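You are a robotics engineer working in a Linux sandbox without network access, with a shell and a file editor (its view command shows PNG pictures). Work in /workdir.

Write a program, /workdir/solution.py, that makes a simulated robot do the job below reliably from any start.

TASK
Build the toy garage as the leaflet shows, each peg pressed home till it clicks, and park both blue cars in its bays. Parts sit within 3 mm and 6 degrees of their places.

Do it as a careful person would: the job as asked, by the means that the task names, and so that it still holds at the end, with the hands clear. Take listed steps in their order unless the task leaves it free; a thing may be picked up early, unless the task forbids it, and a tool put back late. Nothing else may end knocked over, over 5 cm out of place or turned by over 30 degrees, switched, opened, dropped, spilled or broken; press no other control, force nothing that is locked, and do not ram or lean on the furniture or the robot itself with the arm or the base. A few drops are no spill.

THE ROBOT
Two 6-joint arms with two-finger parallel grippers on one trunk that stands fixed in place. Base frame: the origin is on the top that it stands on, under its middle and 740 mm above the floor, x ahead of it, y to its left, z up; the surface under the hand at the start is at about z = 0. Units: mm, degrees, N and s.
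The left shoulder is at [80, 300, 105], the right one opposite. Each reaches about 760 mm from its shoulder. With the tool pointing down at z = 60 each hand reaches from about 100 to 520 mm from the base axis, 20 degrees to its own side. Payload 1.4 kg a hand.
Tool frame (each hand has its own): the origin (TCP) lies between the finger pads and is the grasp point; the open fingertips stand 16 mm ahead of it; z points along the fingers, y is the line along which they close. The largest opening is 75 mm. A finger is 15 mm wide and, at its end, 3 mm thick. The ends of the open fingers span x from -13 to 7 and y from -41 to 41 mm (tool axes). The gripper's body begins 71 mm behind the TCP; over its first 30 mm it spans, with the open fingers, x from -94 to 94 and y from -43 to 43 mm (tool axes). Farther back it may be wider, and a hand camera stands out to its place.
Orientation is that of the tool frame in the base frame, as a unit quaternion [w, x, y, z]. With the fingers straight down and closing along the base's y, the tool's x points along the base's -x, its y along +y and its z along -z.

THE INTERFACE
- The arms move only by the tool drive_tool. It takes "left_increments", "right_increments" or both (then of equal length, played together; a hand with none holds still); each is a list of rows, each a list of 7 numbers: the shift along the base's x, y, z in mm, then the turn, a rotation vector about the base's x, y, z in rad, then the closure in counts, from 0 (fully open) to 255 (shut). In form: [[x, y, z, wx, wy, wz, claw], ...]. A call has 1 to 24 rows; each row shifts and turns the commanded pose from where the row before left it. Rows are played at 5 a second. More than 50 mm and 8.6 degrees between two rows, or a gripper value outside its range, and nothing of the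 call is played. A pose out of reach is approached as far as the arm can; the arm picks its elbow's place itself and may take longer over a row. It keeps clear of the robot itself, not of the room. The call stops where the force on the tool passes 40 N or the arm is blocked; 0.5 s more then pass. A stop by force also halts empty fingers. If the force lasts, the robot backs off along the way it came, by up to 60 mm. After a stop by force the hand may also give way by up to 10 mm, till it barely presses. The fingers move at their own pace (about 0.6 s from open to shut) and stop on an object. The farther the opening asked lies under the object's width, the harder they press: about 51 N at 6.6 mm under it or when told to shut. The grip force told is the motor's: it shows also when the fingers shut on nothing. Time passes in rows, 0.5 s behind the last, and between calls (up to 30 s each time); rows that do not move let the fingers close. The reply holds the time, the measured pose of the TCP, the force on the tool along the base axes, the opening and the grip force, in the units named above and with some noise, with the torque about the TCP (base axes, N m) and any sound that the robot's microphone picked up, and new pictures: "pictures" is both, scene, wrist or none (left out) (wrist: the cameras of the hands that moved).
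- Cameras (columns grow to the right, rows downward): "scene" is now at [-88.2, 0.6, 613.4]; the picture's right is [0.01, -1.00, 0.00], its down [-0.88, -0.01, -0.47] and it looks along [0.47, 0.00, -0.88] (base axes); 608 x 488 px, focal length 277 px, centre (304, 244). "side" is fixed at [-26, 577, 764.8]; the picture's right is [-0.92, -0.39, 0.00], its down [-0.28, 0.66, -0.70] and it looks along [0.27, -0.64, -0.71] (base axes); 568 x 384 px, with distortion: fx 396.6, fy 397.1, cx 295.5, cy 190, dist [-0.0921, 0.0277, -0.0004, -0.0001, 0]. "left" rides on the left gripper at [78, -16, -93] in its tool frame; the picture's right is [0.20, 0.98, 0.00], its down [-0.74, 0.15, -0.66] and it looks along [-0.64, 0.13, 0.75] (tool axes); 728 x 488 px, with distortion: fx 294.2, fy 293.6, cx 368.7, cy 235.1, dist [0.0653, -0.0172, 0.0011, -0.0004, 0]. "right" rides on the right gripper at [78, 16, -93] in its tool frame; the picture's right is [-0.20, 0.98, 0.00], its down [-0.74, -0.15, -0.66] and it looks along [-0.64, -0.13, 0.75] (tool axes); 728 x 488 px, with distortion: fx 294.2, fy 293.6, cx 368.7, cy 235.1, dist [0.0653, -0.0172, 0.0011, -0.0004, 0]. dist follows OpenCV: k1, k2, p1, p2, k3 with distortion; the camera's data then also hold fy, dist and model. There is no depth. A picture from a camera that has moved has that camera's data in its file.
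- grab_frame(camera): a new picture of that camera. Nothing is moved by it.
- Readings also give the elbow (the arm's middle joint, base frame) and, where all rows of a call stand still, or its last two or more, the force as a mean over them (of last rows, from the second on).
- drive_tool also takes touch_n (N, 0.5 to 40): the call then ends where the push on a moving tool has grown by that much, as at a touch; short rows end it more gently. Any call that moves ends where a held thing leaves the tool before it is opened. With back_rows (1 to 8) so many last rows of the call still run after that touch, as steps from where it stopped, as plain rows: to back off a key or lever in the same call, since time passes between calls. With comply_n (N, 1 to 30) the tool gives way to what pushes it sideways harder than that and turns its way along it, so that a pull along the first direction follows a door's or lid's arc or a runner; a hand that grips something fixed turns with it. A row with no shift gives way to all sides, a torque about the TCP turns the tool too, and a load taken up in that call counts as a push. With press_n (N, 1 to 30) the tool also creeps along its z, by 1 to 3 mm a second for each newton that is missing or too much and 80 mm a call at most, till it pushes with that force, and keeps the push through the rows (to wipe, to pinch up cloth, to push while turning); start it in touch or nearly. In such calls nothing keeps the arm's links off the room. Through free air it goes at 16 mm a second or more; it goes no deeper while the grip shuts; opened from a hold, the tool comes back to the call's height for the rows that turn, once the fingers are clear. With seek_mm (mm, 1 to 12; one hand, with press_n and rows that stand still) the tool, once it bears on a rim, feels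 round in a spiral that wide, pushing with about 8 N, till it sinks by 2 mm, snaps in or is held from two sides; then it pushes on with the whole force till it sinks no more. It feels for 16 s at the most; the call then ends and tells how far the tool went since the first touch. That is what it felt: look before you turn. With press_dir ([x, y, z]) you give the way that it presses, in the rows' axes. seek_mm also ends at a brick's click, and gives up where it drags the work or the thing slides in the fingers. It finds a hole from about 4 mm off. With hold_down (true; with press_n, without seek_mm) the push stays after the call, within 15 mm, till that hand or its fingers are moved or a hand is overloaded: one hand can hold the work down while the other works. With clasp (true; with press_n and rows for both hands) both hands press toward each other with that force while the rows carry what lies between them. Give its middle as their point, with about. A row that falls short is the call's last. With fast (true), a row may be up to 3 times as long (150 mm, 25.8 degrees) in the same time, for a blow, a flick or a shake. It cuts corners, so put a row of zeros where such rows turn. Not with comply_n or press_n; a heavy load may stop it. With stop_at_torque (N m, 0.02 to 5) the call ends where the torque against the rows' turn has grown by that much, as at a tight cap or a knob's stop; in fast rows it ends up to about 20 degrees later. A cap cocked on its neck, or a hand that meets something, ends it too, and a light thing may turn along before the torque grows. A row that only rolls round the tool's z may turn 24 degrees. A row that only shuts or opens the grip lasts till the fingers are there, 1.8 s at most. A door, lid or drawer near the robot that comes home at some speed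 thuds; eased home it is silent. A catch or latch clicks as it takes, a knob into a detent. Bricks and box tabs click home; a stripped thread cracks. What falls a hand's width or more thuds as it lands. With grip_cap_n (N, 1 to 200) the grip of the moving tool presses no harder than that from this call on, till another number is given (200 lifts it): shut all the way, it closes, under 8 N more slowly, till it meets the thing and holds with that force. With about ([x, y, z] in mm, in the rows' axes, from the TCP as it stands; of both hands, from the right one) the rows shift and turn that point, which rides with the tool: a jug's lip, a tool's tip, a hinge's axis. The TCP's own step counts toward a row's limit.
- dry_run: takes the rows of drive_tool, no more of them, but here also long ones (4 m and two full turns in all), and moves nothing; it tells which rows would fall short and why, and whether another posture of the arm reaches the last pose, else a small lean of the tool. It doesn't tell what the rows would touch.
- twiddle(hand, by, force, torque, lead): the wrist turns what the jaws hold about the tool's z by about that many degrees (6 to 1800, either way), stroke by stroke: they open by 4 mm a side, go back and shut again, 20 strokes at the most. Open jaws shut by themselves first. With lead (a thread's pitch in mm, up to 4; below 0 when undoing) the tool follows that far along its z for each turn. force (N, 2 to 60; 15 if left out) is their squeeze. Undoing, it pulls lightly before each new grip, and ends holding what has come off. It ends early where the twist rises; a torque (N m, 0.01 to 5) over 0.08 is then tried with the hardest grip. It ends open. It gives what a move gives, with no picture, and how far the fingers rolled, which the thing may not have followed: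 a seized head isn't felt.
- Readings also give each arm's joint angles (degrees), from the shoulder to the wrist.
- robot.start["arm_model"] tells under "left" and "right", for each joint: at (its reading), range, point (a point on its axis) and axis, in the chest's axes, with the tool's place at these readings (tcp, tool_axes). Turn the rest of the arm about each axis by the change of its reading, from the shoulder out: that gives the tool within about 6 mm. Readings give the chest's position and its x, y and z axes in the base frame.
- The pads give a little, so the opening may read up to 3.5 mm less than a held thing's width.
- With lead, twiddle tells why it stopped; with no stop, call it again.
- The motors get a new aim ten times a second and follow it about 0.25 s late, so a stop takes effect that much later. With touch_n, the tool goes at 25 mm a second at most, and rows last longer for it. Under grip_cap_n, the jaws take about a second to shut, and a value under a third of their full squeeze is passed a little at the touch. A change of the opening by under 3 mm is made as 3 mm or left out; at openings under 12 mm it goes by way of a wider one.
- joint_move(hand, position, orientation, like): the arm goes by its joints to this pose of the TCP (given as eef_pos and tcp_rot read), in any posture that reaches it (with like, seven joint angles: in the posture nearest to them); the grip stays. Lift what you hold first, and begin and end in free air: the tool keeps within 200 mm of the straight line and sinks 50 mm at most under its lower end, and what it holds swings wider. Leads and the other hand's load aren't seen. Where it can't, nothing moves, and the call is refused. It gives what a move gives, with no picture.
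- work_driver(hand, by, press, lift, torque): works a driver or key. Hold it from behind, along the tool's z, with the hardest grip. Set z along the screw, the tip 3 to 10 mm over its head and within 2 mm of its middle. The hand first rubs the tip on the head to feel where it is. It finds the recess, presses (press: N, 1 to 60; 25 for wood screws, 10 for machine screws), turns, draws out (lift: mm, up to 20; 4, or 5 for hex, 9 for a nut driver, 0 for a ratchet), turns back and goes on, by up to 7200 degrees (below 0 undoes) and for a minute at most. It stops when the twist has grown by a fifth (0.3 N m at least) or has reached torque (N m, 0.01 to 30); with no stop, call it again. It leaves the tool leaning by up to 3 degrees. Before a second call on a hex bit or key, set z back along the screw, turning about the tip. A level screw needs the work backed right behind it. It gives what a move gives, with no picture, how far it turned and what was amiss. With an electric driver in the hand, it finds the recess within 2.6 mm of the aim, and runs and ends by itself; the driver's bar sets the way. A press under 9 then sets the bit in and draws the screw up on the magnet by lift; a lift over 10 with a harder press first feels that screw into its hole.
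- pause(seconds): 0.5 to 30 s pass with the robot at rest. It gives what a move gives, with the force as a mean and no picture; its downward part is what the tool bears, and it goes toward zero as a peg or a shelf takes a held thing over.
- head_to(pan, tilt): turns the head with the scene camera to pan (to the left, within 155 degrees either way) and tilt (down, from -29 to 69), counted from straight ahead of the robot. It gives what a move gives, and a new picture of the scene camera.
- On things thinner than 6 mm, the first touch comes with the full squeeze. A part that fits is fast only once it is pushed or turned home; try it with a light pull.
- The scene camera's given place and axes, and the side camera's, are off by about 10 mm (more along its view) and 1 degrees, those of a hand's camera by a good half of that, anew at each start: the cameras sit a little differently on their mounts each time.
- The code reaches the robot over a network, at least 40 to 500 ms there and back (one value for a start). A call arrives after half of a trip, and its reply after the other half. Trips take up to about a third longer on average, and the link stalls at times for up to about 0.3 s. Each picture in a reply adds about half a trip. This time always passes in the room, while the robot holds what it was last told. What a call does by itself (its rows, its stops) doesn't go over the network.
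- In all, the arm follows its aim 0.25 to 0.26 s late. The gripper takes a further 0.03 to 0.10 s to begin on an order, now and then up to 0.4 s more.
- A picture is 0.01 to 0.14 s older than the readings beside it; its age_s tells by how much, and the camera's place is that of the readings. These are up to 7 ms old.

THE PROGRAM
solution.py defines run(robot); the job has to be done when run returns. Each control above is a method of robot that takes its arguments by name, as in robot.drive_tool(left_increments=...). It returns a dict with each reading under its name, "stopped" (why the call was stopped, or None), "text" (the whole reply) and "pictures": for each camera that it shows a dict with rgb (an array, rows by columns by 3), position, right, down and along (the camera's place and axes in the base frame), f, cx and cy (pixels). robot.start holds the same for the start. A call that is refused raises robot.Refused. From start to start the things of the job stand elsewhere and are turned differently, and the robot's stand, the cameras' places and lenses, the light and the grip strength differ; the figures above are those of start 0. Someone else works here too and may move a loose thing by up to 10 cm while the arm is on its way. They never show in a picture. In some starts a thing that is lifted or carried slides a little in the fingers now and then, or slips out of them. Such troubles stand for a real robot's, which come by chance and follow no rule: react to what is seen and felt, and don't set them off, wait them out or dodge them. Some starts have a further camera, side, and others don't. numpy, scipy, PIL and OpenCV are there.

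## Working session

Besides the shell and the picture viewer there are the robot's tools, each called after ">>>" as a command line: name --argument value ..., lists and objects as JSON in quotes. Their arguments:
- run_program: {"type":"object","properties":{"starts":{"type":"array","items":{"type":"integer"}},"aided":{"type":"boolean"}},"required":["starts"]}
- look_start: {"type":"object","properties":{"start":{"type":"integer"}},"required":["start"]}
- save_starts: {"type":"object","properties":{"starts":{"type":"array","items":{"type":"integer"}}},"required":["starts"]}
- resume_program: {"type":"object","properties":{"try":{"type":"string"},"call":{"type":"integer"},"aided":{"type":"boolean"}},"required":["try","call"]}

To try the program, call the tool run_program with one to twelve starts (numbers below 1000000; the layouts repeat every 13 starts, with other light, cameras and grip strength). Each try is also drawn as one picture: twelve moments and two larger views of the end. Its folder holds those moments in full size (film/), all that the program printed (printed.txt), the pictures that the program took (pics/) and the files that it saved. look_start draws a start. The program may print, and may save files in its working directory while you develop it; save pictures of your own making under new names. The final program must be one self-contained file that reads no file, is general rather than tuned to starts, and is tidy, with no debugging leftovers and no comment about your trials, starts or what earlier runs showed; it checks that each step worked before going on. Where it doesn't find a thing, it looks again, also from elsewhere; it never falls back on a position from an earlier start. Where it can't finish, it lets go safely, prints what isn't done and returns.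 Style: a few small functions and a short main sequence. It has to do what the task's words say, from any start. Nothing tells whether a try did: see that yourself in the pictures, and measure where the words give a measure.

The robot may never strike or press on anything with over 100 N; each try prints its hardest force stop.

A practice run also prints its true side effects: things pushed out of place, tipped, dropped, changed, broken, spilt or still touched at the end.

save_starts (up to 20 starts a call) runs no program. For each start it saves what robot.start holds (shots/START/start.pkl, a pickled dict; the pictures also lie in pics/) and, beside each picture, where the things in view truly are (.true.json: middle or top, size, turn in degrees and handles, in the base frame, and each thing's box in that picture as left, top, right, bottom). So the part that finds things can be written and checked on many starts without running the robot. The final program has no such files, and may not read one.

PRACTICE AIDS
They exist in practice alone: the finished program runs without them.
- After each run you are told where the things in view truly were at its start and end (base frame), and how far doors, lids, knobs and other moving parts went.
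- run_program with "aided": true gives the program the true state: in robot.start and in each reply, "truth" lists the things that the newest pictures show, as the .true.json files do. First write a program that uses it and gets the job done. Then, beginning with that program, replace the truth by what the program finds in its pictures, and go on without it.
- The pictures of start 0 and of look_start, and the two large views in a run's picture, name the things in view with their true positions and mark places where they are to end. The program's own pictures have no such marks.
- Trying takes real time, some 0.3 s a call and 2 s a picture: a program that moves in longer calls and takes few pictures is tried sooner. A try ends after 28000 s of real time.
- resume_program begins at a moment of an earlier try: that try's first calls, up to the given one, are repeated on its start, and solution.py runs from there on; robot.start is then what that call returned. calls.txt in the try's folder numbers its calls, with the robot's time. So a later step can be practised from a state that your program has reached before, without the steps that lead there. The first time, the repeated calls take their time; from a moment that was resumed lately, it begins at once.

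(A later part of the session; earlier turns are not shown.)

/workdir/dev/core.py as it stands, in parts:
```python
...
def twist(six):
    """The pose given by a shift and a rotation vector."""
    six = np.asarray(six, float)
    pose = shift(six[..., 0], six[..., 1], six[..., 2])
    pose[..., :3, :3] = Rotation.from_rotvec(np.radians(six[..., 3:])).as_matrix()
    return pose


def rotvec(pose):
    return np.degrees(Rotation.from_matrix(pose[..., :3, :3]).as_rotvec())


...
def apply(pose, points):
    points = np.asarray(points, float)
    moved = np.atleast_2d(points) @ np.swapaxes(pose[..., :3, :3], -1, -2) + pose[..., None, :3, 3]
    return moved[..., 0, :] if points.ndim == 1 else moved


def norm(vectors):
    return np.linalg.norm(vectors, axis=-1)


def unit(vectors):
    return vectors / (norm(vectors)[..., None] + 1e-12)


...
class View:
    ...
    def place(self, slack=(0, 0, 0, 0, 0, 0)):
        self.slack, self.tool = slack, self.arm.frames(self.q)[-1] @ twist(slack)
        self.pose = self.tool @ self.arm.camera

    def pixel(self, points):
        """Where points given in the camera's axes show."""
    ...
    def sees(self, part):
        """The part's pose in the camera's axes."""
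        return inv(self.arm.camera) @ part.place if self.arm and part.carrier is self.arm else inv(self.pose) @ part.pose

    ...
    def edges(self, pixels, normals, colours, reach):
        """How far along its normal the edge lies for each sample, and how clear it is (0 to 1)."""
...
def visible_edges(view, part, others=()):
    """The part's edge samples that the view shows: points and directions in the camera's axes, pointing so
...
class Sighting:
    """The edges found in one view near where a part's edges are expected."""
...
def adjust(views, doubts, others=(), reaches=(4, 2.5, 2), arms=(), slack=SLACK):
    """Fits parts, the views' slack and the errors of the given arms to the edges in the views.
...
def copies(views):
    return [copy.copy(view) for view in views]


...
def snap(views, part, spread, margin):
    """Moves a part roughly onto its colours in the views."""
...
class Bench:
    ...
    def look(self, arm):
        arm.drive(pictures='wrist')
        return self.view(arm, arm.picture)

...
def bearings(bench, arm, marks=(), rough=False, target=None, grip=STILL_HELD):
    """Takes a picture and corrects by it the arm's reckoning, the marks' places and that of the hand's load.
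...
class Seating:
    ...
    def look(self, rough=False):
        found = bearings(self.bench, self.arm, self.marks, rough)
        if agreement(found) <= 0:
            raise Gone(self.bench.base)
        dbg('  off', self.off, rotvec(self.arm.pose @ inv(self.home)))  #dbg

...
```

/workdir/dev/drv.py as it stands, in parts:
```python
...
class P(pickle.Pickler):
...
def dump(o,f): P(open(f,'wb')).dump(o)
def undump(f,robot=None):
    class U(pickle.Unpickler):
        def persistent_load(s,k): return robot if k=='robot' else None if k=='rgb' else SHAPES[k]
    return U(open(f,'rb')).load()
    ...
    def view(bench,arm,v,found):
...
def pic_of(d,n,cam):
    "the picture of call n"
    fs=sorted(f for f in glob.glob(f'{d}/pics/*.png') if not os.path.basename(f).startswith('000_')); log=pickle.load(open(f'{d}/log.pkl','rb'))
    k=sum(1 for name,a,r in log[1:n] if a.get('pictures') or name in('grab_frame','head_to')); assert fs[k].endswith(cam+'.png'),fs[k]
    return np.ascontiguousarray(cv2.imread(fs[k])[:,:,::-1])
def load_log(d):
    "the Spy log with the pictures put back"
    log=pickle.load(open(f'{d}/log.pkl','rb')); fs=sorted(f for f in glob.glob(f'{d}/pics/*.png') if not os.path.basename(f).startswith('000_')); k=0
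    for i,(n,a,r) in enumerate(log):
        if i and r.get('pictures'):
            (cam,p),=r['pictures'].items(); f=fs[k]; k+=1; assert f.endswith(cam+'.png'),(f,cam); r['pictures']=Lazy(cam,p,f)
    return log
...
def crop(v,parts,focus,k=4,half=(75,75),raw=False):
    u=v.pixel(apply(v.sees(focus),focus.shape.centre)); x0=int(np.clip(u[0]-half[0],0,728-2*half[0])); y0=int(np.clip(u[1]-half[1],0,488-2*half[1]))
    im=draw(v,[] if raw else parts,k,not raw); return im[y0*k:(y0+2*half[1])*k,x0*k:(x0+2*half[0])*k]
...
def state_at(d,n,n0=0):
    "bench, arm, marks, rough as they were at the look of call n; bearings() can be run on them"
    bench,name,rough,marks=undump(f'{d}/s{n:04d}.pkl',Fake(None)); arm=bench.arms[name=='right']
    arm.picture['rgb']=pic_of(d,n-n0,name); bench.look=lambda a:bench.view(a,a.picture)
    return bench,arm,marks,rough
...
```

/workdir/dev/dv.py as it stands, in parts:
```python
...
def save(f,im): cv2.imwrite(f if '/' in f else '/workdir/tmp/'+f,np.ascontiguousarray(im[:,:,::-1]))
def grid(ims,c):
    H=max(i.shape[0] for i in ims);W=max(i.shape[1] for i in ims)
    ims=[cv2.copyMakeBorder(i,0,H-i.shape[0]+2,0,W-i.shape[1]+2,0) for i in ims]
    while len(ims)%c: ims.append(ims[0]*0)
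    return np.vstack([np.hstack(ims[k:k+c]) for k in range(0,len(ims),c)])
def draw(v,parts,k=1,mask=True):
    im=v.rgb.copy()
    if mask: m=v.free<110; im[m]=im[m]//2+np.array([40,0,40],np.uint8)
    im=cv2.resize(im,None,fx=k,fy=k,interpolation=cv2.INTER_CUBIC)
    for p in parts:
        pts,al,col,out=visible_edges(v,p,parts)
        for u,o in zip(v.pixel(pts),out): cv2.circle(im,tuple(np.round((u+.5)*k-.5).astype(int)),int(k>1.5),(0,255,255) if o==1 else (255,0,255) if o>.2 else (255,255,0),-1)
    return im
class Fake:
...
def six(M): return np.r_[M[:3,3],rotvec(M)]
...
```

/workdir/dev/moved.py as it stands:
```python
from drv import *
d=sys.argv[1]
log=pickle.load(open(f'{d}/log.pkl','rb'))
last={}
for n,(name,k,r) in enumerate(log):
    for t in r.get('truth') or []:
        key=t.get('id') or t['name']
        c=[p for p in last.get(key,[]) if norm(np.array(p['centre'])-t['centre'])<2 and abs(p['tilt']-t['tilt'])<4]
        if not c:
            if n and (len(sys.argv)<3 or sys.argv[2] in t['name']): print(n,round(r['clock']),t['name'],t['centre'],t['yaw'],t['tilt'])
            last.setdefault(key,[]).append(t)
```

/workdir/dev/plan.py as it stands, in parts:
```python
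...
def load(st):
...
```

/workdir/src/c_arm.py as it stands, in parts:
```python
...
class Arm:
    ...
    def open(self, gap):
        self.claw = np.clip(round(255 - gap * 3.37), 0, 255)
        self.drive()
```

```bash
cd /workdir; grep -n "\[368\]" -B1 runs/022_start11/out.txt | cut -c1-170; sed -n '/checkpoint 651/,$p' runs/022_start11/out.txt | grep -v "truth-mine\|  press\|aimed\|pecked\|  off\|  down" | sed -n '/checkpoint 988/,$p' | cut -c1-170 | head -90; cd dev; python moved.py ../runs/022_start11 ramp;  python moved.py ../runs/022_start11 pillar | head -30
```

```text
183-      track pillar 99 [0.69 0.79 0.89]
184:    [368] look right [ 0.91 -0.8   0.62 -0.34  0.27  0.18] base:0.93/171 pillar:0.64/11 pump:0.78/152 pump:0.97/62 slid [ 0.86  0.19 -0.19  2.01 -7.09  0.19]
== checkpoint 988 deck cpu 91 clock 1610.4
pick deck [407.73  85.64  26.12] left 37 [ 0.01  0.   -1.  ]
      track deck 209 [0.64 0.6  0.6 ]
    [996] look left [-2.34 -0.44  0.51  0.14  0.12  0.1 ] deck:0.64/204 tray:0.92/48
      track deck 220 [0.6  0.59 0.47]
    [999] look left [ 3.08  1.16 -0.48  0.36  0.16 -0.11] deck:0.60/225 tray:0.93/40
  at grasp [ 0.27 -1.43 -0.01  0.15 -0.1   0.41] [ 0.9 -1.1  0.5]
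  gap 9.4 10 [ 0.4 -0.6  1.5]
      track deck 221 [0.47 0.44 0.52]
    [1008] look left [0 0 0 0 0 0]  slid [ 1.67  0.03 -0.23  0.16 -0.33  0.2 ]
  direct left [inf]
  via 14.069144050230912 15.956567031042097
hand over 10 [-38.85  31.22  56.97  62.93 -25.42 -68.24]
      track deck 220 [0.53 0.43 0.47]
    [1011] look left [0 0 0 0 0 0]  slid [ 2.09  0.   -0.3   0.02 -0.15  0.14]
    [1015] look right [ 0.77  1.9   0.59  0.47 -0.17 -0.28] deck:0.99/104
    [1018] look right [-0.32  1.38 -0.1  -0.11  0.22  0.27] deck:0.79/141
  at grasp [-0.14  0.39  0.22 -0.41  0.28  0.4 ] [ 0.6 -0.1 -0.3]
  gap 9.1 10 [ 0.6  0.4 -0.1]
      track deck 95 [0.76 0.63 0.31]
    [1027] look right [0 0 0 0 0 0]  slid [ 0.29  0.03  0.45  0.31 -0.35 -0.43]
  direct right [inf]
  via 7.240974145495565 8.74431707252103
hand over 26 [ 60.92 -35.81 139.08  10.95  -8.23 -59.58]
      track deck 148 [0.99 0.99 0.99]
    [1033] look right [0 0 0 0 0 0]  slid [ 0.28  0.15  1.48  0.17 -0.43 -0.22]
    [1038] look left [-1.42 -0.68  1.29 -0.12  0.15 -0.16] deck:0.63/275
    [1041] look left [-0.1  -1.04 -0.18  0.4   0.05 -0.25] deck:0.59/179
  at grasp [ 0.69  1.01 -0.24  0.02  0.06 -0.2 ] [-0.8  1.5  0. ]
  gap 9.4 10 [-1.5  3.2  0.2]
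      track deck 144 [0.53 0.66 0.42]
    [1048] look left [0 0 0 0 0 0]  slid [-0.82  0.87  0.74  0.25 -0.23  0.61]
  direct left [0.58]
seat left [-0.09 -0.7  -0.71] [  8.17   0.88  22.02 166.43   1.04 -68.54]
      track deck 117 [0.79 0.32 0.25]
    [1054] look left [ 0.41 -0.71  0.46  0.32  0.46 -0.39] base:0.95/61 pillar:0.85/27 pillar:0.69/49 pump:0.71/56 pillar:1.00/14 slid [-0.7  -0.06  0.57 -0.13 -0.18  0.2
      track deck 76 [0.78 0.3  0.21]
    [1057] look left [ 0.93  0.5   0.34 -0.03 -0.05  0.13] base:0.90/50 pillar:0.92/25 pillar:1.00/4 pump:0.00/0 pump:0.91/47 pillar:0.14/7 pillar:0.00/0 slid [-0.66 -0.1
  jiggled [-0.21 -0.03 11.94] [-1.8  3.8 -0.5]
      track deck 115 [0.79 0.25 0.11]
    [1065] look left [-1.16  0.22 -0.96 -0.07  0.13  0.03] base:0.90/51 pillar:0.85/27 pillar:0.36/14 pump:1.00/1 pump:0.98/50 pillar:0.11/9 pillar:0.50/12 slid [-0.65 -0
      track deck 129 [0.8  0.25 0.25]
    [1068] look left [ 0.3   0.17  0.32  0.02  0.28 -0.01] base:0.98/58 pillar:0.78/36 pillar:0.52/21 pump:0.58/12 pump:0.92/39 pillar:0.87/15 slid [-0.66 -0.11  0.46 -0.
  jiggled [-0.46  2.3   5.66] [-1.9  2.9 -2.5]
      track deck 116 [0.79 0.32 0.25]
    [1084] look left [ 0.58 -0.24  0.3   0.05 -0.02 -0.21] base:0.94/49 pillar:0.92/24 pillar:1.00/5 pump:0.00/0 pump:0.94/47 pillar:0.36/11 pillar:1.00/6 slid [-0.76 -0.
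== checkpoint 1087 ramp cpu 94 clock 1778.1
pick ramp [250.21  92.32  27.82] left 319 [ 0. -0. -1.]
      track ramp 86 [0.99 0.98 0.98]
    [1091] look left [-0.13 -1.54 -2.32 -1.95 -0.51 -0.15] ramp:0.99/86 tray:0.58/43
      track ramp 98 [0.95 0.96 0.61]
    [1094] look left [ 4.28  0.99 -1.92  0.42  0.23 -0.01] ramp:0.95/103 tray:0.65/37
  at grasp [-0.86 -0.23 -0.32  0.01 -0.1  -0.04] [-0.4 -0.3  1.2]
  gap 29.0 46 [0.4 0.1 2.7]
a ramp is not where it was
  search [260.    91.29  15.  ] 1 {'ramp': 1} 0
  search [180.    91.29  15.  ] 1 {'ramp': 1} 0
  search [300.   171.29  15.  ] 1 {'ramp': 1} 0
== checkpoint 1113 ramp cpu 100 clock 1825.5
pick ramp [281.75 105.14  30.91] left 356 [-0.08  0.24 -0.97]
      track ramp 117 [0.98 0.98 0.98]
    [1119] look left [ 2.75 -1.27 -4.23 -1.42 -0.42 -0.36] tray:0.56/52 ramp:0.98/118
      track ramp 109 [0.97 0.97 0.95]
    [1122] look left [ 1.43  0.76  0.66  0.63 -0.23  0.13] tray:0.82/34 ramp:0.97/118
  at grasp [-0.57  0.52 -0.48 -0.08 -0.03  0.03] [-0.3 -0.6  1.5]
  gap 28.8 46 [ 0.7 -1.8  4.9]
a ramp is not where it was
  search [300.    91.29  15.  ] 1 {'ramp': 1} 0
  search [241.52  95.01  28.75] 1 {'ramp': 1} 1
== checkpoint 1137 ramp cpu 102 clock 1868.5
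pick ramp [240.99  94.69  28.44] left 319 [-0.  0. -1.]
      track ramp 98 [1.   0.84 0.84]
    [1142] look left [-1.06 -1.79  2.48 -1.47 -0.15  0.43] tray:0.61/46 ramp:1.00/100
      track ramp 101 [0.99 1.   1.  ]
    [1145] look left [ 1.03  0.73 -5.8   0.74 -1.04 -0.04] tray:0.31/35 ramp:0.99/101
  at grasp [ 0.42  0.36 -0.13  0.16  0.04  0.2 ] [ 0.  -0.5  1. ]
  gap 35.5 46 [0.5 0.4 1.7]
a ramp is not where it was
  search [260.    91.29  15.  ] 1 {'ramp': 1} 0
  search [300.   171.29  15.  ] 1 {'ramp': 1} 0
  search [180.   -28.71  15.  ] 1 {'ramp': 1} 0
  search [60.   91.29 15.  ] 1 {'ramp': 1} 0
  search [340.   251.29  15.  ] 1 {'ramp': 1} 0
  search [420.   -28.71  15.  ] 1 {'ramp': 1} 0
  search [-20.   131.29  15.  ] 1 {'ramp': 1} 0
  search [-20.    51.29  15.  ] 1 {'ramp': 1} 0
  search [460.   -68.71  15.  ] 1 {'ramp': 1} 0
  search [-20.   -28.71  15.  ] 1 {'ramp': 1} 0
  search [ 300.   -268.71   15.  ] 1 {'ramp': 1} 0
  search [ 420.   -228.71   15.  ] 1 {'ramp': 1} 0
1099 1800 garage ramp [241.0, 98.0, 30.0] -92.0 87
1100 1801 garage ramp [238.0, 98.0, 28.0] -92.0 90
1126 1847 garage ramp [236.0, 99.0, 31.0] -95.0 86
1127 1848 garage ramp [235.0, 99.0, 28.0] -95.0 90
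1150 1889 garage ramp [233.0, 100.0, 28.0] -96.0 90
1228 2060 garage ramp [231.0, 101.0, 31.0] -99.0 86
1229 2061 garage ramp [229.0, 102.0, 28.0] -99.0 90
1352 2319 garage ramp [227.0, 102.0, 28.0] -101.0 90
1378 2368 garage ramp [227.0, 103.0, 30.0] -102.0 88
1418 2450 garage ramp [225.0, 104.0, 31.0] -104.0 86
1419 2451 garage ramp [223.0, 104.0, 28.0] -104.0 90
1448 2509 garage ramp [222.0, 105.0, 31.0] -106.0 86
1449 2510 garage ramp [221.0, 106.0, 28.0] -106.0 90
296 574 pillar [465.0, -418.0, 76.0] -90.0 1
299 581 pillar [336.0, -200.0, 91.0] 172.0 2
302 585 pillar [333.0, -199.0, 67.0] 172.0 1
305 590 pillar [334.0, -198.0, 69.0] 172.0 1
308 595 pillar [334.0, -198.0, 58.0] 173.0 3
310 597 pillar [332.0, -199.0, 56.0] 172.0 0
324 618 pillar [477.0, -537.0, 46.0] -93.0 18
327 622 pillar [470.0, -545.0, 47.0] -96.0 17
329 624 pillar [473.0, -543.0, 47.0] -95.0 18
331 627 pillar [484.0, -549.0, 44.0] -107.0 35
333 629 pillar [482.0, -549.0, 45.0] -110.0 34
335 631 pillar [476.0, -547.0, 46.0] -115.0 26
336 633 pillar [492.0, -575.0, 19.0] -153.0 84
336 633 pillar [466.0, -643.0, 18.0] 90.0 106
337 634 pillar [466.0, -641.0, 18.0] 90.0 108
362 676 pillar [465.0, -474.0, 45.0] -90.0 2
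364 679 pillar [456.0, -470.0, 72.0] -90.0 2
367 685 pillar [312.0, -325.0, 90.0] -9.0 0
370 689 pillar [316.0, -320.0, 73.0] -7.0 6
374 697 pillar [315.0, -320.0, 66.0] -7.0 6
376 699 pillar [313.0, -320.0, 66.0] -8.0 6
386 710 pillar [307.0, -318.0, 73.0] -8.0 6
389 714 pillar [316.0, -320.0, 71.0] -8.0 5
392 720 pillar [316.0, -320.0, 75.0] -9.0 5
410 743 pillar [317.0, -317.0, 73.0] -9.0 5
413 748 pillar [316.0, -318.0, 66.0] -9.0 5
415 749 pillar [314.0, -318.0, 65.0] -8.0 5
424 760 pillar [316.0, -318.0, 75.0] -8.0 5
426 764 pillar [316.0, -318.0, 71.0] -6.0 5
456 804 pillar [314.0, -318.0, 74.0] -8.0 4
```

```bash
cd /workdir/dev; cat > q3.py <<'E'
from drv import *
d='../runs/'+sys.argv[1]; ims=[]
core.dbg=lambda *a:print(*a)
for n in map(int,sys.argv[2:]):
    bench,arm,marks,rough=state_at(d,n)
    got=[]
    core.dbg_view=lambda b,a,v,f:got.append((v,f))
    try: bearings(bench,arm,marks,rough)
    except Trouble as t: print(t); continue
    v,f=got[0]; parts=list(f)+[arm.load]*bool(arm.load)
    im=draw(v,parts,2); 
    for p in parts:
        s=Sighting(v,p,bench.parts,2)
        if s.count:
            px=v.pixel(apply(v.sees(p),s.points)); miss=abs(((px-s.found)*s.normals).sum(1))
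            for u,m,w in zip(px,miss,s.weights):
                if m>1 or w==0: cv2.circle(im,tuple(np.round((u+.5)*2-.5).astype(int)),2,(255,0,0),-1)
    ims.append(im)
save('m.jpg',grid(ims,1))
E
python q3.py 022_start11 1008
```

```text
Traceback (most recent call last):
  File "/workdir/dev/q3.py", line 5, in <module>
    bench,arm,marks,rough=state_at(d,n)
                          ~~~~~~~~^^^^^
  File "/workdir/dev/drv.py", line 76, in state_at
    arm.picture['rgb']=pic_of(d,n-n0,name); bench.look=lambda a:bench.view(a,a.picture)
                       ~~~~~~^^^^^^^^^^^^^
  File "/workdir/dev/drv.py", line 48, in pic_of
    k=sum(1 for name,a,r in log[1:n] if a.get('pictures') or name in('grab_frame','head_to')); assert fs[k].endswith(cam+'.png'),fs[k]
                                                                                                      ~~~~~~~~~~~~~~^^^^^^^^^^^^
AssertionError: ../runs/022_start11/pics/217_right.png
```

View /workdir/tmp/m.jpg

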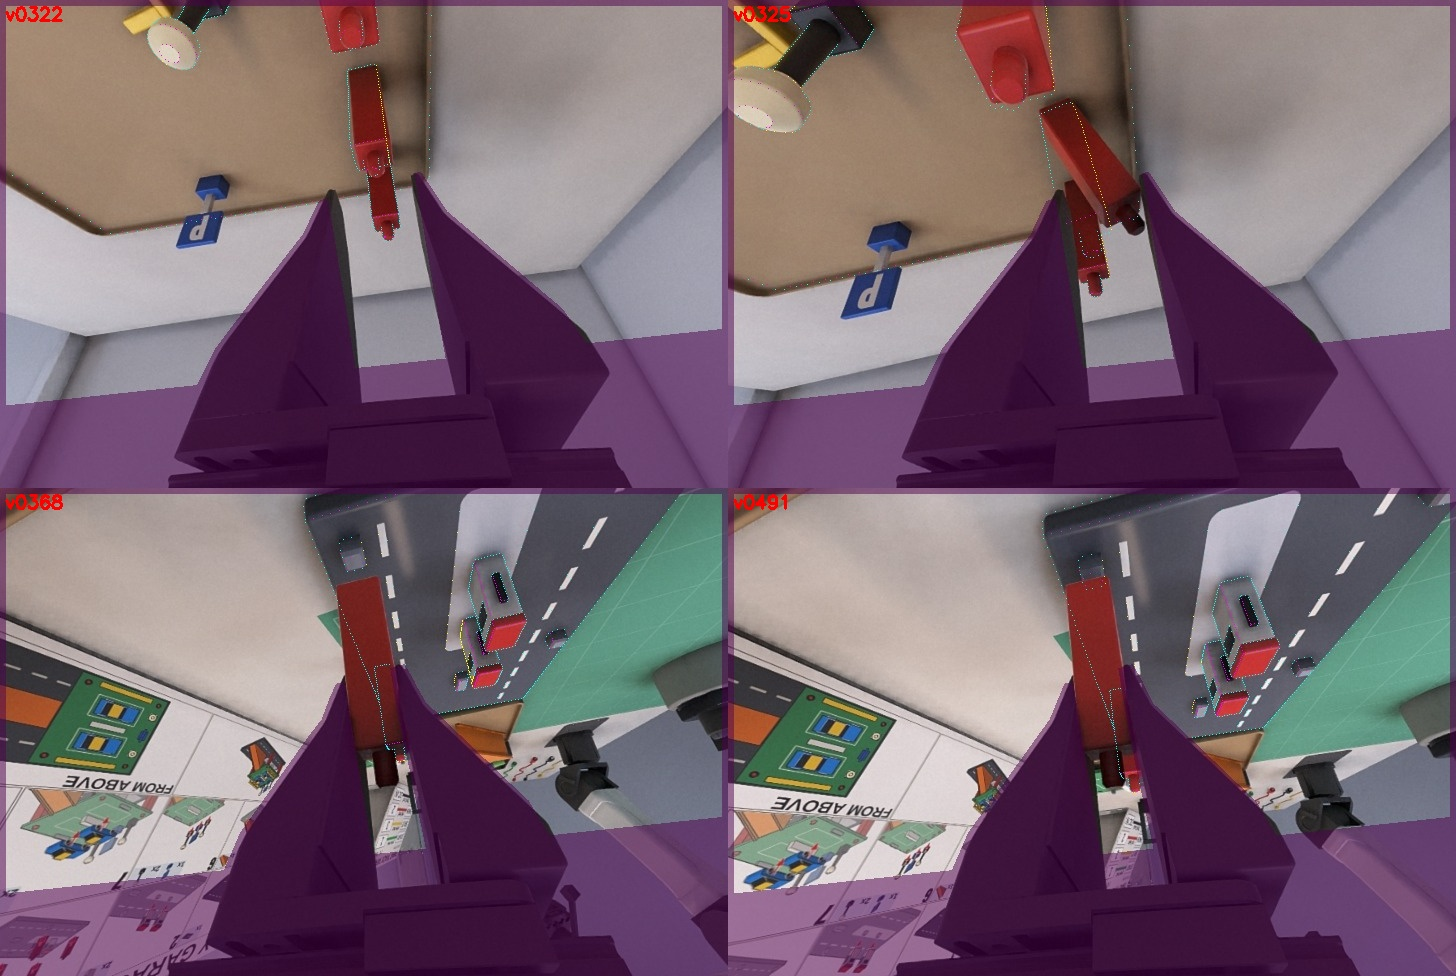

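```bash
cd /workdir; ls runs/022_start11/pics/*.png | wc -l; ls runs/022_start11/pics | grep png | sed -n '1,12p;100,110p' | tr '\n' ' '; ls runs/022_start11/pics | grep png | tail -5; ls runs/022_start11/v*.jpg | wc -l; cd dev; python -c "
import pickle
log=pickle.load(open('../runs/022_start11/log.pkl','rb'))
print(sum(1 for n,a,r in log[1:] if a.get('pictures')))
print([(i,list(r['pictures'])) for i,(n,a,r) in enumerate(log) if r.get('pictures')][:30])"; grep -n pic ../runs/022_start11/calls.txt | head -5
```

```text
205
000_left.png 000_right.png 000_scene.png 000_side.png 006_left.png 009_left.png 016_left.png 023_left.png 027_left.png 033_left.png 037_left.png 040_left.png 1430_left.png 1433_left.png 1437_left.png 143_right.png 1440_left.png 1452_left.png 1457_left.png 1460_left.png 1465_left.png 1472_right.png 1479_left.png 977_right.png
982_right.png
986_left.png
989_left.png
996_left.png
128
201
[(0, ['scene', 'right', 'left', 'side']), (5, ['left']), (8, ['left']), (13, ['left']), (18, ['left']), (21, ['left']), (26, ['left']), (29, ['left']), (32, ['left']), (39, ['right']), (44, ['right']), (49, ['right']), (54, ['right']), (57, ['right']), (60, ['right']), (63, ['right']), (66, ['right']), (71, ['right']), (74, ['right']), (77, ['right']), (82, ['right']), (86, ['right']), (89, ['right']), (94, ['right']), (100, ['right']), (103, ['right']), (111, ['right']), (115, ['right']), (120, ['left']), (123, ['left'])]
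```

```bash
cd /workdir/dev; sed -i "s|fs=sorted(f for f in glob.glob(f'{d}/pics/\*.png') if not os.path.basename(f).startswith('000_'))|fs=sorted((f for f in glob.glob(f'{d}/pics/*.png') if not os.path.basename(f).startswith('000_')),key=lambda f:int(os.path.basename(f).split('_')[0]))|" drv.py; grep -c "key=lambda f:int" drv.py; python q3.py 022_start11 1008
```

```text
2
      track deck 221 [0.44 0.44 0.52]
```

View /workdir/tmp/m.jpg

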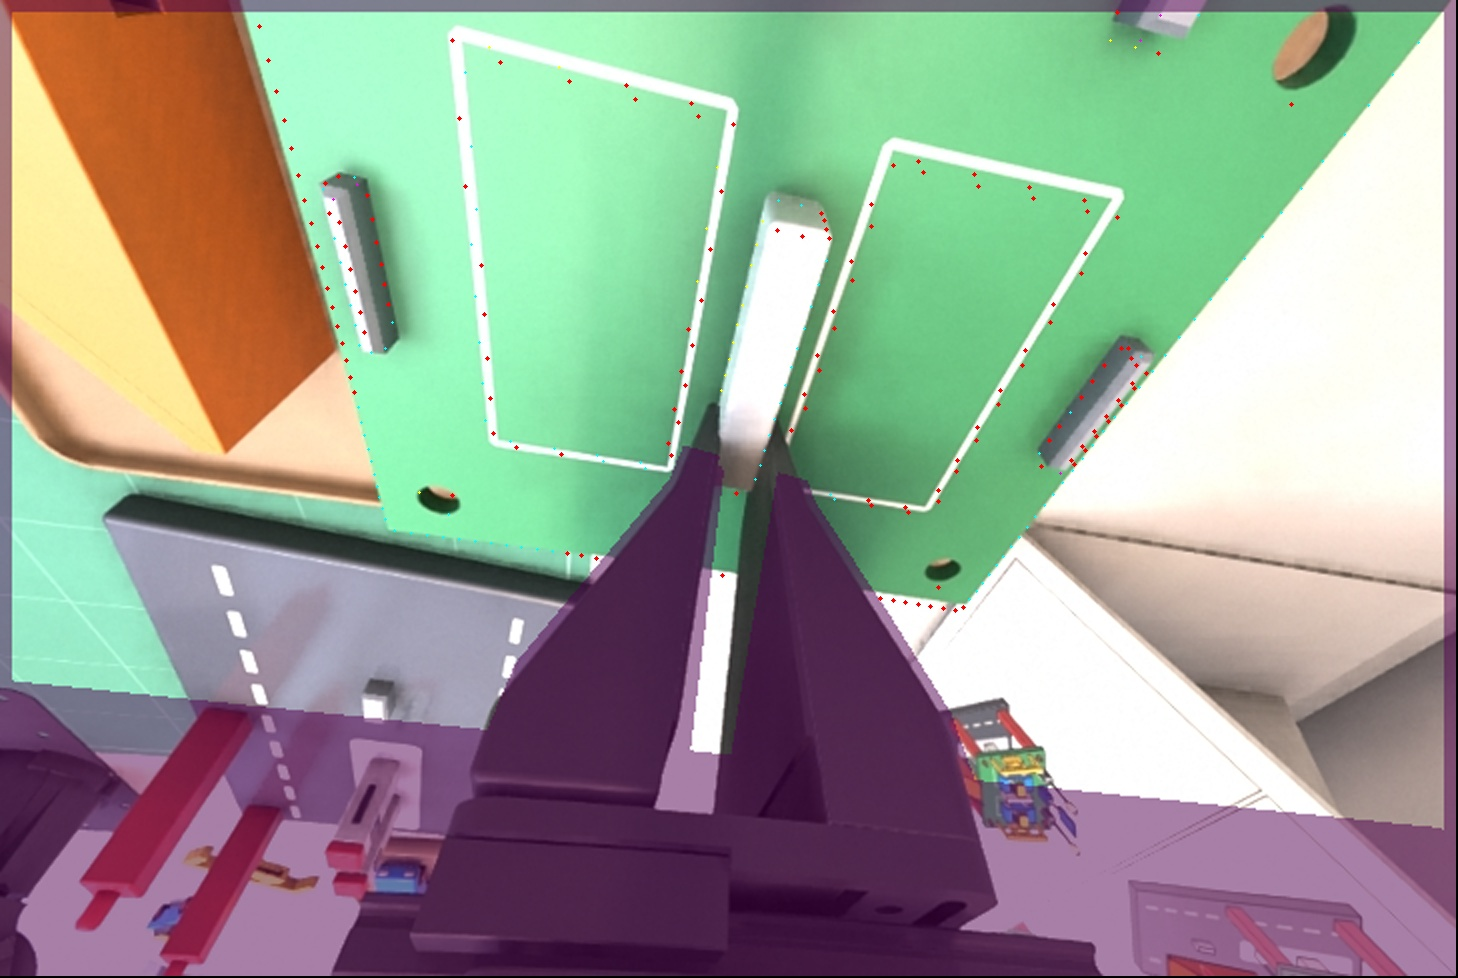

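```bash
cd /workdir/dev; cat > q4.py <<'E'
from drv import *
d='../runs/'+sys.argv[1]; ims=[]
for n in map(int,sys.argv[2:]):
    bench,arm,marks,rough=state_at(d,n); v=bench.look(arm); load=arm.load
    slid = load.place @ arm.grasp
    load.place = twist(np.r_[slid[:3, 3], rotvec(slid)] * [1, 0, 1, 0, 1, 0]) @ inv(arm.grasp)
    ims.append(crop(v,[load],load,3,(60,130),True))
    for scale in (0,1,2):
        p=copy.copy(load)
        if scale: snap([v],p,scale*HELD,2.5*scale)
        print(adjust(copies([v]),{p:HELD if scale else STILL_HELD},[],(3,2,2),slack=FIXED)[p],six(p.place@arm.grasp))
        im=draw(v,[p],3); s=Sighting(v,p,[],2)
        px=v.pixel(apply(v.sees(p),s.points)); miss=abs(((px-s.found)*s.normals).sum(1))
        for u,m,w in zip(px,miss,s.weights):
            if m>1 or w==0: cv2.circle(im,tuple(np.round((u+.5)*3-.5).astype(int)),2,(0,255,0),-1)
        u=v.pixel(apply(v.sees(load),load.shape.centre)); x0=int(np.clip(u[0]-60,0,728-120)); y0=int(np.clip(u[1]-130,0,488-260))
        ims.append(im[y0*3:(y0+260)*3,x0*3:(x0+120)*3])
save('m.jpg',grid(ims,4))
E
python q4.py 022_start11 368
```

```text
(np.float64(0.6865671641791045), np.int64(67)) [-1.73  0.18 -3.15  0.59 -1.35 -0.19]
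(np.float64(0.7916666666666666), np.int64(72)) [ 0.48  0.1   0.04  1.7  -6.64 -0.16]
(np.float64(0.8888888888888888), np.int64(99)) [ 0.86  0.19 -0.19  2.01 -7.09  0.19]
```

View /workdir/tmp/m.jpg

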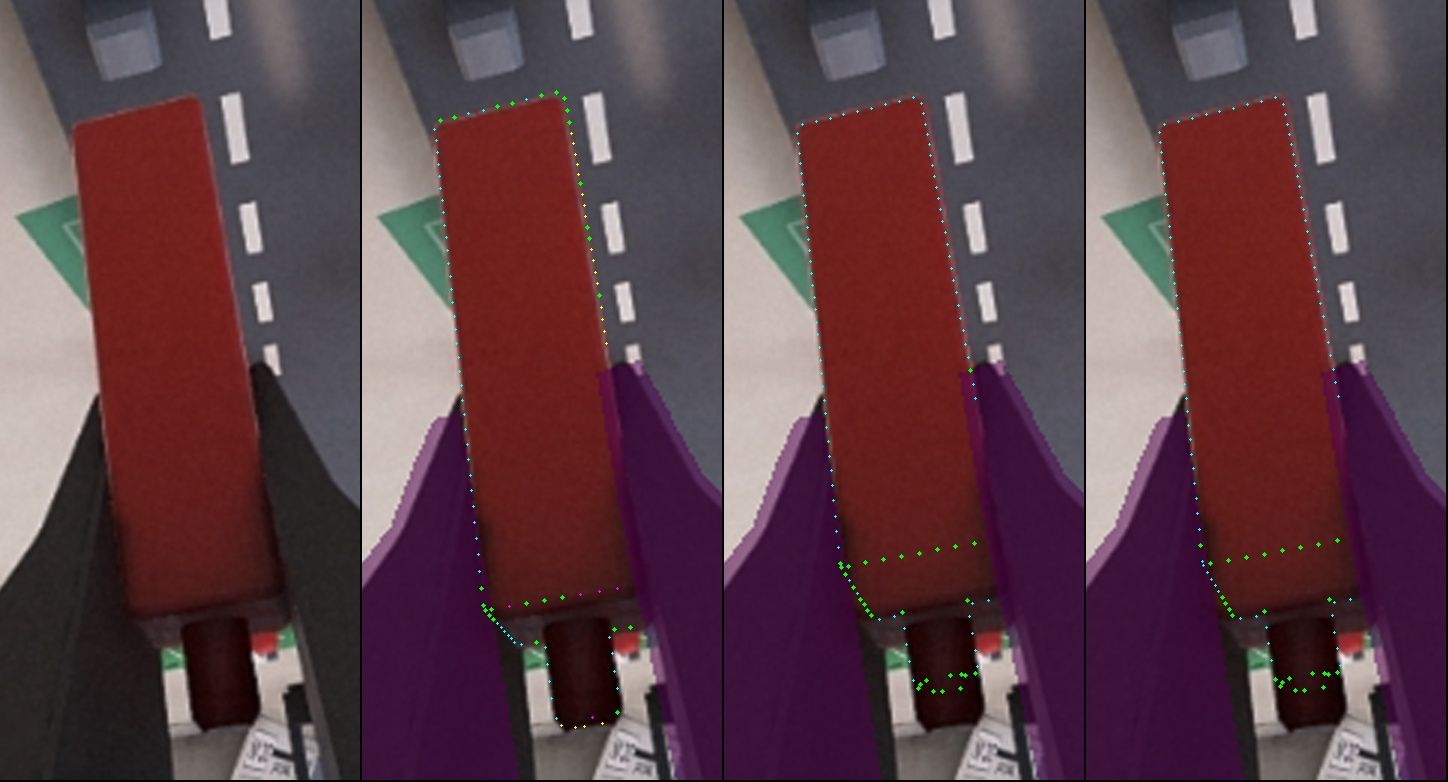

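```bash
cd /workdir; sed -n '/checkpoint.* car/,/checkpoint.* railing/p' runs/022_start13/out.txt | grep -v "  press" | cut -c1-170; cat runs/022_start*/out.txt | grep "at grasp" | python -c "
import sys,re,numpy as np
A=np.array([[float(x) for x in re.findall(r'-?\d+\.?\d*',l)] for l in sys.stdin]); f=np.linalg.norm(A[:,6:],axis=1); print(len(A),np.round(np.sort(f)[-25:],1)); print(np.round(np.percentile(abs(A[:,:6]),[50,90,97],axis=0),1))"
```

```text
== checkpoint 507 car cpu 66 clock 722.8
pick car [ 243.05 -395.67   17.35] right 0 [ 0.01 -0.02 -1.  ]
      track car 204 [0.79 0.8  0.61]
    [513] look right [-1.4  -0.38  1.35 -0.15  0.17 -0.21] car:0.79/189 tray:0.91/35
      track car 168 [0.82 0.81 0.61]
    [516] look right [ 0.75 -0.05 -0.7   0.12  0.61 -0.01] car:0.82/200 tray:0.77/30
  at grasp [-0.66 -1.6   0.46  0.15 -0.24 -0.11] [-1.8  0.3  0.9]
  gap 31.0 30 [-0.4  0.3 -0.1]
      track car 147 [0.87 0.77 0.68]
    [524] look right [0 0 0 0 0 0]  slid [ 0.47 -0.   -0.51  0.17  1.41  0.55]
      truth-mine (base frame) [-0.12  5.77 -1.85] yaw -178.0 tilt 0
  direct right [2.16]
seat right [ 0.02  0.02 -1.  ] [  0.48   0.01  18.51  -0.85 178.59   0.27]
      track car 162 [0.8  0.78 0.73]
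    [529] look right [-1.19  1.82  0.61 -0.26  0.17 -0.37] deck:0.52/193 sign:1.00/12 lamp:0.97/33 slid [ 0.53 -0.08 -0.55  0.36  1.64  0.48]
      truth-mine (base frame) [-0.33  0.03  0.99] yaw 0.0 tilt 0
  off [ 3.07  3.53 25.01] [-0.48  0.78  0.12]
      track car 162 [0.8  0.59 0.68]
    [532] look right [ 0.57 -0.72  0.66 -0.25  0.22  0.47] deck:0.59/178 sign:0.59/22 lamp:0.74/68 slid [ 0.43 -0.08 -0.44  0.39  1.8   0.59]
      truth-mine (base frame) [0.27 0.47 1.  ] yaw -1.0 tilt 0
  off [-0.05 -0.15  1.  ] [-0.54  0.52 -0.66]
  down [-0.32 -0.25 -1.84] [-0.9 -1.7 -0.5]
      track car 191 [0.78 0.49 0.66]
    [541] look right [-1.64 -0.57 -0.17 -0.3   0.15 -0.09] deck:0.61/207 car:0.78/203
  parked [-0.77  0.   -1.34  0.23  0.21  0.24]
== checkpoint 541 car cpu 69 clock 771.1
pick car [ 242.39 -257.19   17.15] right 0 [-0.01 -0.01 -1.  ]
      track car 131 [0.84 0.86 0.79]
    [546] look right [-0.24 -1.5   0.59 -0.    0.9   0.4 ] car:0.84/207 railing:0.86/157 railing:0.65/124 tray:0.86/43
      track car 127 [0.85 0.85 0.75]
    [549] look right [-0.77  0.32  0.55 -0.16 -0.03 -0.24] car:0.85/199 railing:0.78/166 railing:0.84/128 tray:0.89/35
  at grasp [-0.7   0.27  0.21 -0.09 -0.37  0.03] [-0.3  0.8  0.9]
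  gap 31.0 30 [-0.1  0.6  2.7]
      track car 111 [0.81 0.77 0.72]
    [555] look right [0 0 0 0 0 0]  slid [-0.06 -0.12 -0.07  0.19  1.2   0.16]
      truth-mine (base frame) [ 0.84  3.53 -0.65] yaw -136.0 tilt 1
  direct right [2.06]
seat right [ 0.01  0.02 -1.  ] [ -0.06   0.12  18.93  -0.25 178.8    0.29]
      track car 161 [0.79 0.7  0.78]
    [560] look right [-0.89  1.88 -0.11 -0.37 -0.18 -0.35] deck:0.65/206 car:0.78/159 sign:0.95/64 lamp:0.82/51 lamp:0.97/39 slid [-0.14 -0.09 -0.11  0.28  1.42  0.41]
      truth-mine (base frame) [0.06 0.22 0.44] yaw 0.0 tilt 1
  off [-1.08  4.87 21.57] [-0.96  0.62 -0.37]
      track car 139 [0.75 0.7  0.68]
    [563] look right [ 0.34 -0.63  0.79 -0.05  0.27  0.35] deck:0.52/149 car:0.79/144 sign:0.87/62 lamp:0.81/42 lamp:0.89/46 slid [-0.03 -0.09 -0.16  0.11  1.66  0.26]
      truth-mine (base frame) [0.62 0.31 1.18] yaw 0.0 tilt 1
  off [ 1.54 -0.5   2.82] [-0.27  0.29 -0.15]
  down [-0.12 -0.13 -0.14] [-0.3  0.2 -0.4]
      track car 189 [0.79 0.74 0.67]
    [570] look right [-1.73 -0.37 -1.24  0.01  0.48  0.13] deck:0.61/193 car:0.79/204
  parked [-0.12  0.44 -1.47  0.6  -0.01  0.57]
== checkpoint 570 railing cpu 71 clock 809.4
== checkpoint 670 car cpu 96 clock 961.6
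pick car [191.31 -28.71 104.  ] left 18 [-0.1  -0.15 -0.98]
      track car 116 [0.9  0.89 0.9 ]
    [676] look left [ 0.   -1.78  0.1  -0.3   0.06 -0.1 ] base:0.94/65 deck:0.71/105 pillar:0.67/9 pillar:0.88/8 pillar:0.78/9 pillar:0.00/0 car:0.81/80 car:0.90/115 sign
      track car 88 [0.79 0.84 0.94]
    [679] look left [ 0.66  1.08 -0.8  -0.12  0.09 -0.11] base:0.98/51 deck:0.69/102 pillar:0.14/7 pillar:0.89/9 pillar:0.33/3 pillar:0.00/0 car:0.80/103 car:0.94/99 sign
  at grasp [ 0.87  1.8  -4.19 -0.22  0.35  0.06] [-0.8  3.   4.9]
  gap 31.0 30 [-0.7  2.   4.2]
      track car 94 [0.45 0.68 0.65]
    [688] look left [0 0 0 0 0 0]  slid [ 7.1   0.94 -2.46  0.42  2.07 -0.12]
      truth-mine (base frame) [-0.46 -1.64  2.98] yaw 0.0 tilt 0
  direct left [5.22]
seat left [-0.16 -0.15 -0.97] [   9.99   -0.94   20.54   -0.25 -167.07   -0.59]
      track car 94 [0.62 0.79 0.8 ]
    [691] look left [-0.08 -0.31 -0.75 -0.5   0.04 -0.22] deck:0.67/88 car:0.77/92 sign:1.00/8 railing:0.81/120 railing:0.96/167 lamp:0.96/52 slid [ 7.34  0.32 -4.33  0.7
      truth-mine (base frame) [-0.61 -0.44  0.59] yaw 1.0 tilt 2
  off [ 0.69 -0.34 31.42] [-1.41  1.09  0.61]
      track car 94 [0.78 0.8  0.83]
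    [694] look left [ 0.3   0.14  0.11  0.03  0.1  -0.23] deck:0.62/76 car:0.83/96 sign:1.00/5 railing:0.88/99 railing:0.82/146 lamp:0.92/50 slid [ 7.43  0.16 -4.64  0.39
      truth-mine (base frame) [-0.94 -0.86  0.85] yaw 0.0 tilt 1
  off [-0.16  0.71  3.15] [ 0.75  0.21 -0.16]
  down [ 0.42 -0.27 -0.24] [-0.9  1.9  0.9]
      track car 100 [0.76 0.78 0.74]
    [701] look left [-3.15 -0.83 -0.3  -0.14  1.93  0.27] deck:0.79/115 car:0.76/115
  parked [ 0.78  0.25  1.7   1.69 -3.96  1.03]
a car stands askew
== checkpoint 701 car cpu 99 clock 1003.5
pick car [189.73 -28.48 104.66] right 0 [ 0.03  0.07 -1.  ]
      track car 187 [0.77 0.8  0.65]
    [707] look right [-0.21  2.95 -0.24 -0.13 -0.01 -0.06] base:0.87/45 deck:0.66/126 pillar:0.57/7 pillar:0.80/10 pillar:0.67/6 pillar:0.67/6 car:0.83/168 car:0.77/184 s
      track car 201 [0.53 0.76 0.77]
    [710] look right [-0.43 -1.43 -0.04 -0.15  0.09  0.03] base:0.90/31 deck:0.56/102 pillar:0.40/5 pillar:0.60/10 pillar:0.00/0 pillar:0.60/5 car:0.84/137 car:0.77/202 s
  at grasp [ 0.4  -0.54 -0.42 -0.14  0.07  0.06] [0.2 0.6 1.8]
  gap 31.0 30 [-0.1  0.2  3. ]
      track car 147 [0.77 0.7  0.62]
    [717] look right [0 0 0 0 0 0]  slid [-1.14  0.09  0.53  0.37  0.73 -0.2 ]
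      truth-mine (base frame) [ 0.24 -0.7   0.22] yaw 1.0 tilt 0
  direct right [2.2]
seat right [ 0.    0.01 -1.  ] [ -1.15  -0.09  19.51   0.31 179.27   0.58]
      track car 162 [0.8  0.69 0.8 ]
    [718] look right [-0.84 -0.42  0.22  0.05 -0.42  0.02] deck:0.63/106 car:0.84/164 sign:0.94/53 railing:0.79/61 railing:0.71/138 lamp:0.79/85 lamp:0.98/43 slid [-1.14 
      truth-mine (base frame) [-0.79 -0.25  0.44] yaw 1.0 tilt 0
  off [ 0.04 -0.01 33.56] [-0.03  0.75  0.89]
      track car 174 [0.74 0.61 0.57]
    [721] look right [ 1.06 -0.15  0.74 -0.05  0.32  0.04] deck:0.54/98 car:0.83/143 sign:0.95/62 railing:0.68/75 railing:0.63/145 lamp:0.91/44 lamp:0.98/48 slid [-1.2   
      truth-mine (base frame) [-1.13 -0.13  0.9 ] yaw 0.0 tilt 0
  off [-0.61  0.09  3.1 ] [-0.35  0.6  -0.1 ]
  down [-0.57 -0.22 -1.35] [-0.4 -0.6  2.1]
      track car 191 [0.78 0.72 0.46]
    [731] look right [-1.76  0.2   0.17  0.41  0.38  0.02] deck:0.69/120 car:0.78/205
  parked [ 0.55  0.32 -2.23  0.02 -0.45 -0.22]
      track car 111 [0.83 0.86 0.83]
    [735] look right [-0.2   1.09  1.16  0.28 -0.06  0.17] deck:0.79/106 car:0.83/124
  parked [ 1.11 -0.78 -1.67  0.17 -0.26  1.77]
      track car 95 [0.76 0.73 0.78]
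    [739] look right [ 2.5   0.32  1.27  0.24 -0.46 -0.  ] deck:0.77/159 car:0.76/91
  parked [ 0.18 -0.98  0.93 -0.73 -1.5   0.35]
The garage is built and both cars are parked.
cpu 102.740689306 741
105 [ 2.   2.1  2.1  2.1  2.3  2.3  2.3  2.3  2.4  2.5  2.7  2.7  2.7  2.9
  3.   3.   3.1  3.4  3.5  5.8  6.8  9.7  9.8 11.  22.1]
[[0.5 0.6 0.6 0.2 0.2 0.2]
 [2.4 1.7 2.1 0.6 0.7 0.6]
 [6.3 4.  6.6 0.8 1.2 0.9]]
```

```bash
cd /workdir/dev; cat > t30.py <<'E'
# hypotheses of the held-part tracker, with and without a made-up slip; saves features for choosing a score
from drv import *
core.dbg=lambda *a:None
def feats(v,p,others):
    points, along, colours, trust = visible_edges(v, p, others)
    if len(points)<8: return None
    px=v.pixel(points); normals = unit(v.pixel(points + 0.1 * along) - px) @ [[0, 1], [-1, 0]]
    off,clear=v.edges(px,normals,colours,2); off3,clear3=v.edges(px,normals,colours,3)
    return np.c_[off,clear,off3,clear3,trust,points[:,2]].astype(np.float32)
out=[]; rng=np.random.default_rng(0)
for S in sys.argv[2:]:
    d=f'../runs/022_start{S}'; log=load_log(d)
    for f in sorted(glob.glob(d+'/s0*.pkl')+glob.glob(d+'/s1*.pkl')):
        n=int(f[-8:-4]); bench,name,rough,marks=undump(f,Fake(None)); arm=bench.arms[name=='right']
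        if not arm.load or arm.gap<1.5: continue
        if rng.random()<(0.7 if arm.load.shape in(PILLAR,DECK) else 0.3 if arm.load.shape is PUMP else 0): continue
        v=bench.view(arm,log[n][2]['pictures'][name]); load=arm.load; others=[o for o in bench.parts if o is not load]
        slid = load.place @ arm.grasp
        load.place = twist(np.r_[slid[:3, 3], rotvec(slid)] * [1, 0, 1, 0, 1, 0]) @ inv(arm.grasp)
        prior=load.place; cases=[]
        for k in range(2):
            a=rng.uniform(0,6.28); r=rng.uniform(3,9)
            load.place=twist([r*np.cos(a),0,r*np.sin(a),0,rng.normal()*5,0] if k else np.zeros(6))@prior; hyp=[]
            for scale,doubts,reaches in ((0,STILL_HELD,(3,2,2)),(0,HELD,(8,5,3,2)),(1,HELD,(3,2,2)),(2,HELD,(3,2,2)),(1,HELD,(6,4,2,2)),(2,HELD,(6,4,2,2))):
                p=copy.copy(load)
                if scale: snap([v],p,scale*HELD,2.5*scale)
                sh=adjust(copies([v]),{p:doubts},others,reaches,slack=FIXED)[p]
                hyp.append((p.place,sh,feats(v,p,others)))
            cases.append((load.place,hyp))
        out.append((S,n,load.shape.name,cases))
pickle.dump(out,open(f'../tmp/t30_{sys.argv[1]}.pkl','wb')); print(len(out))
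E
time (python t30.py a 1 2 6 13 & python t30.py b 8 10 11; wait)
```

```text
67
99
real	0m23.623s
user	0m39.269s
sys	0m0.267s
```

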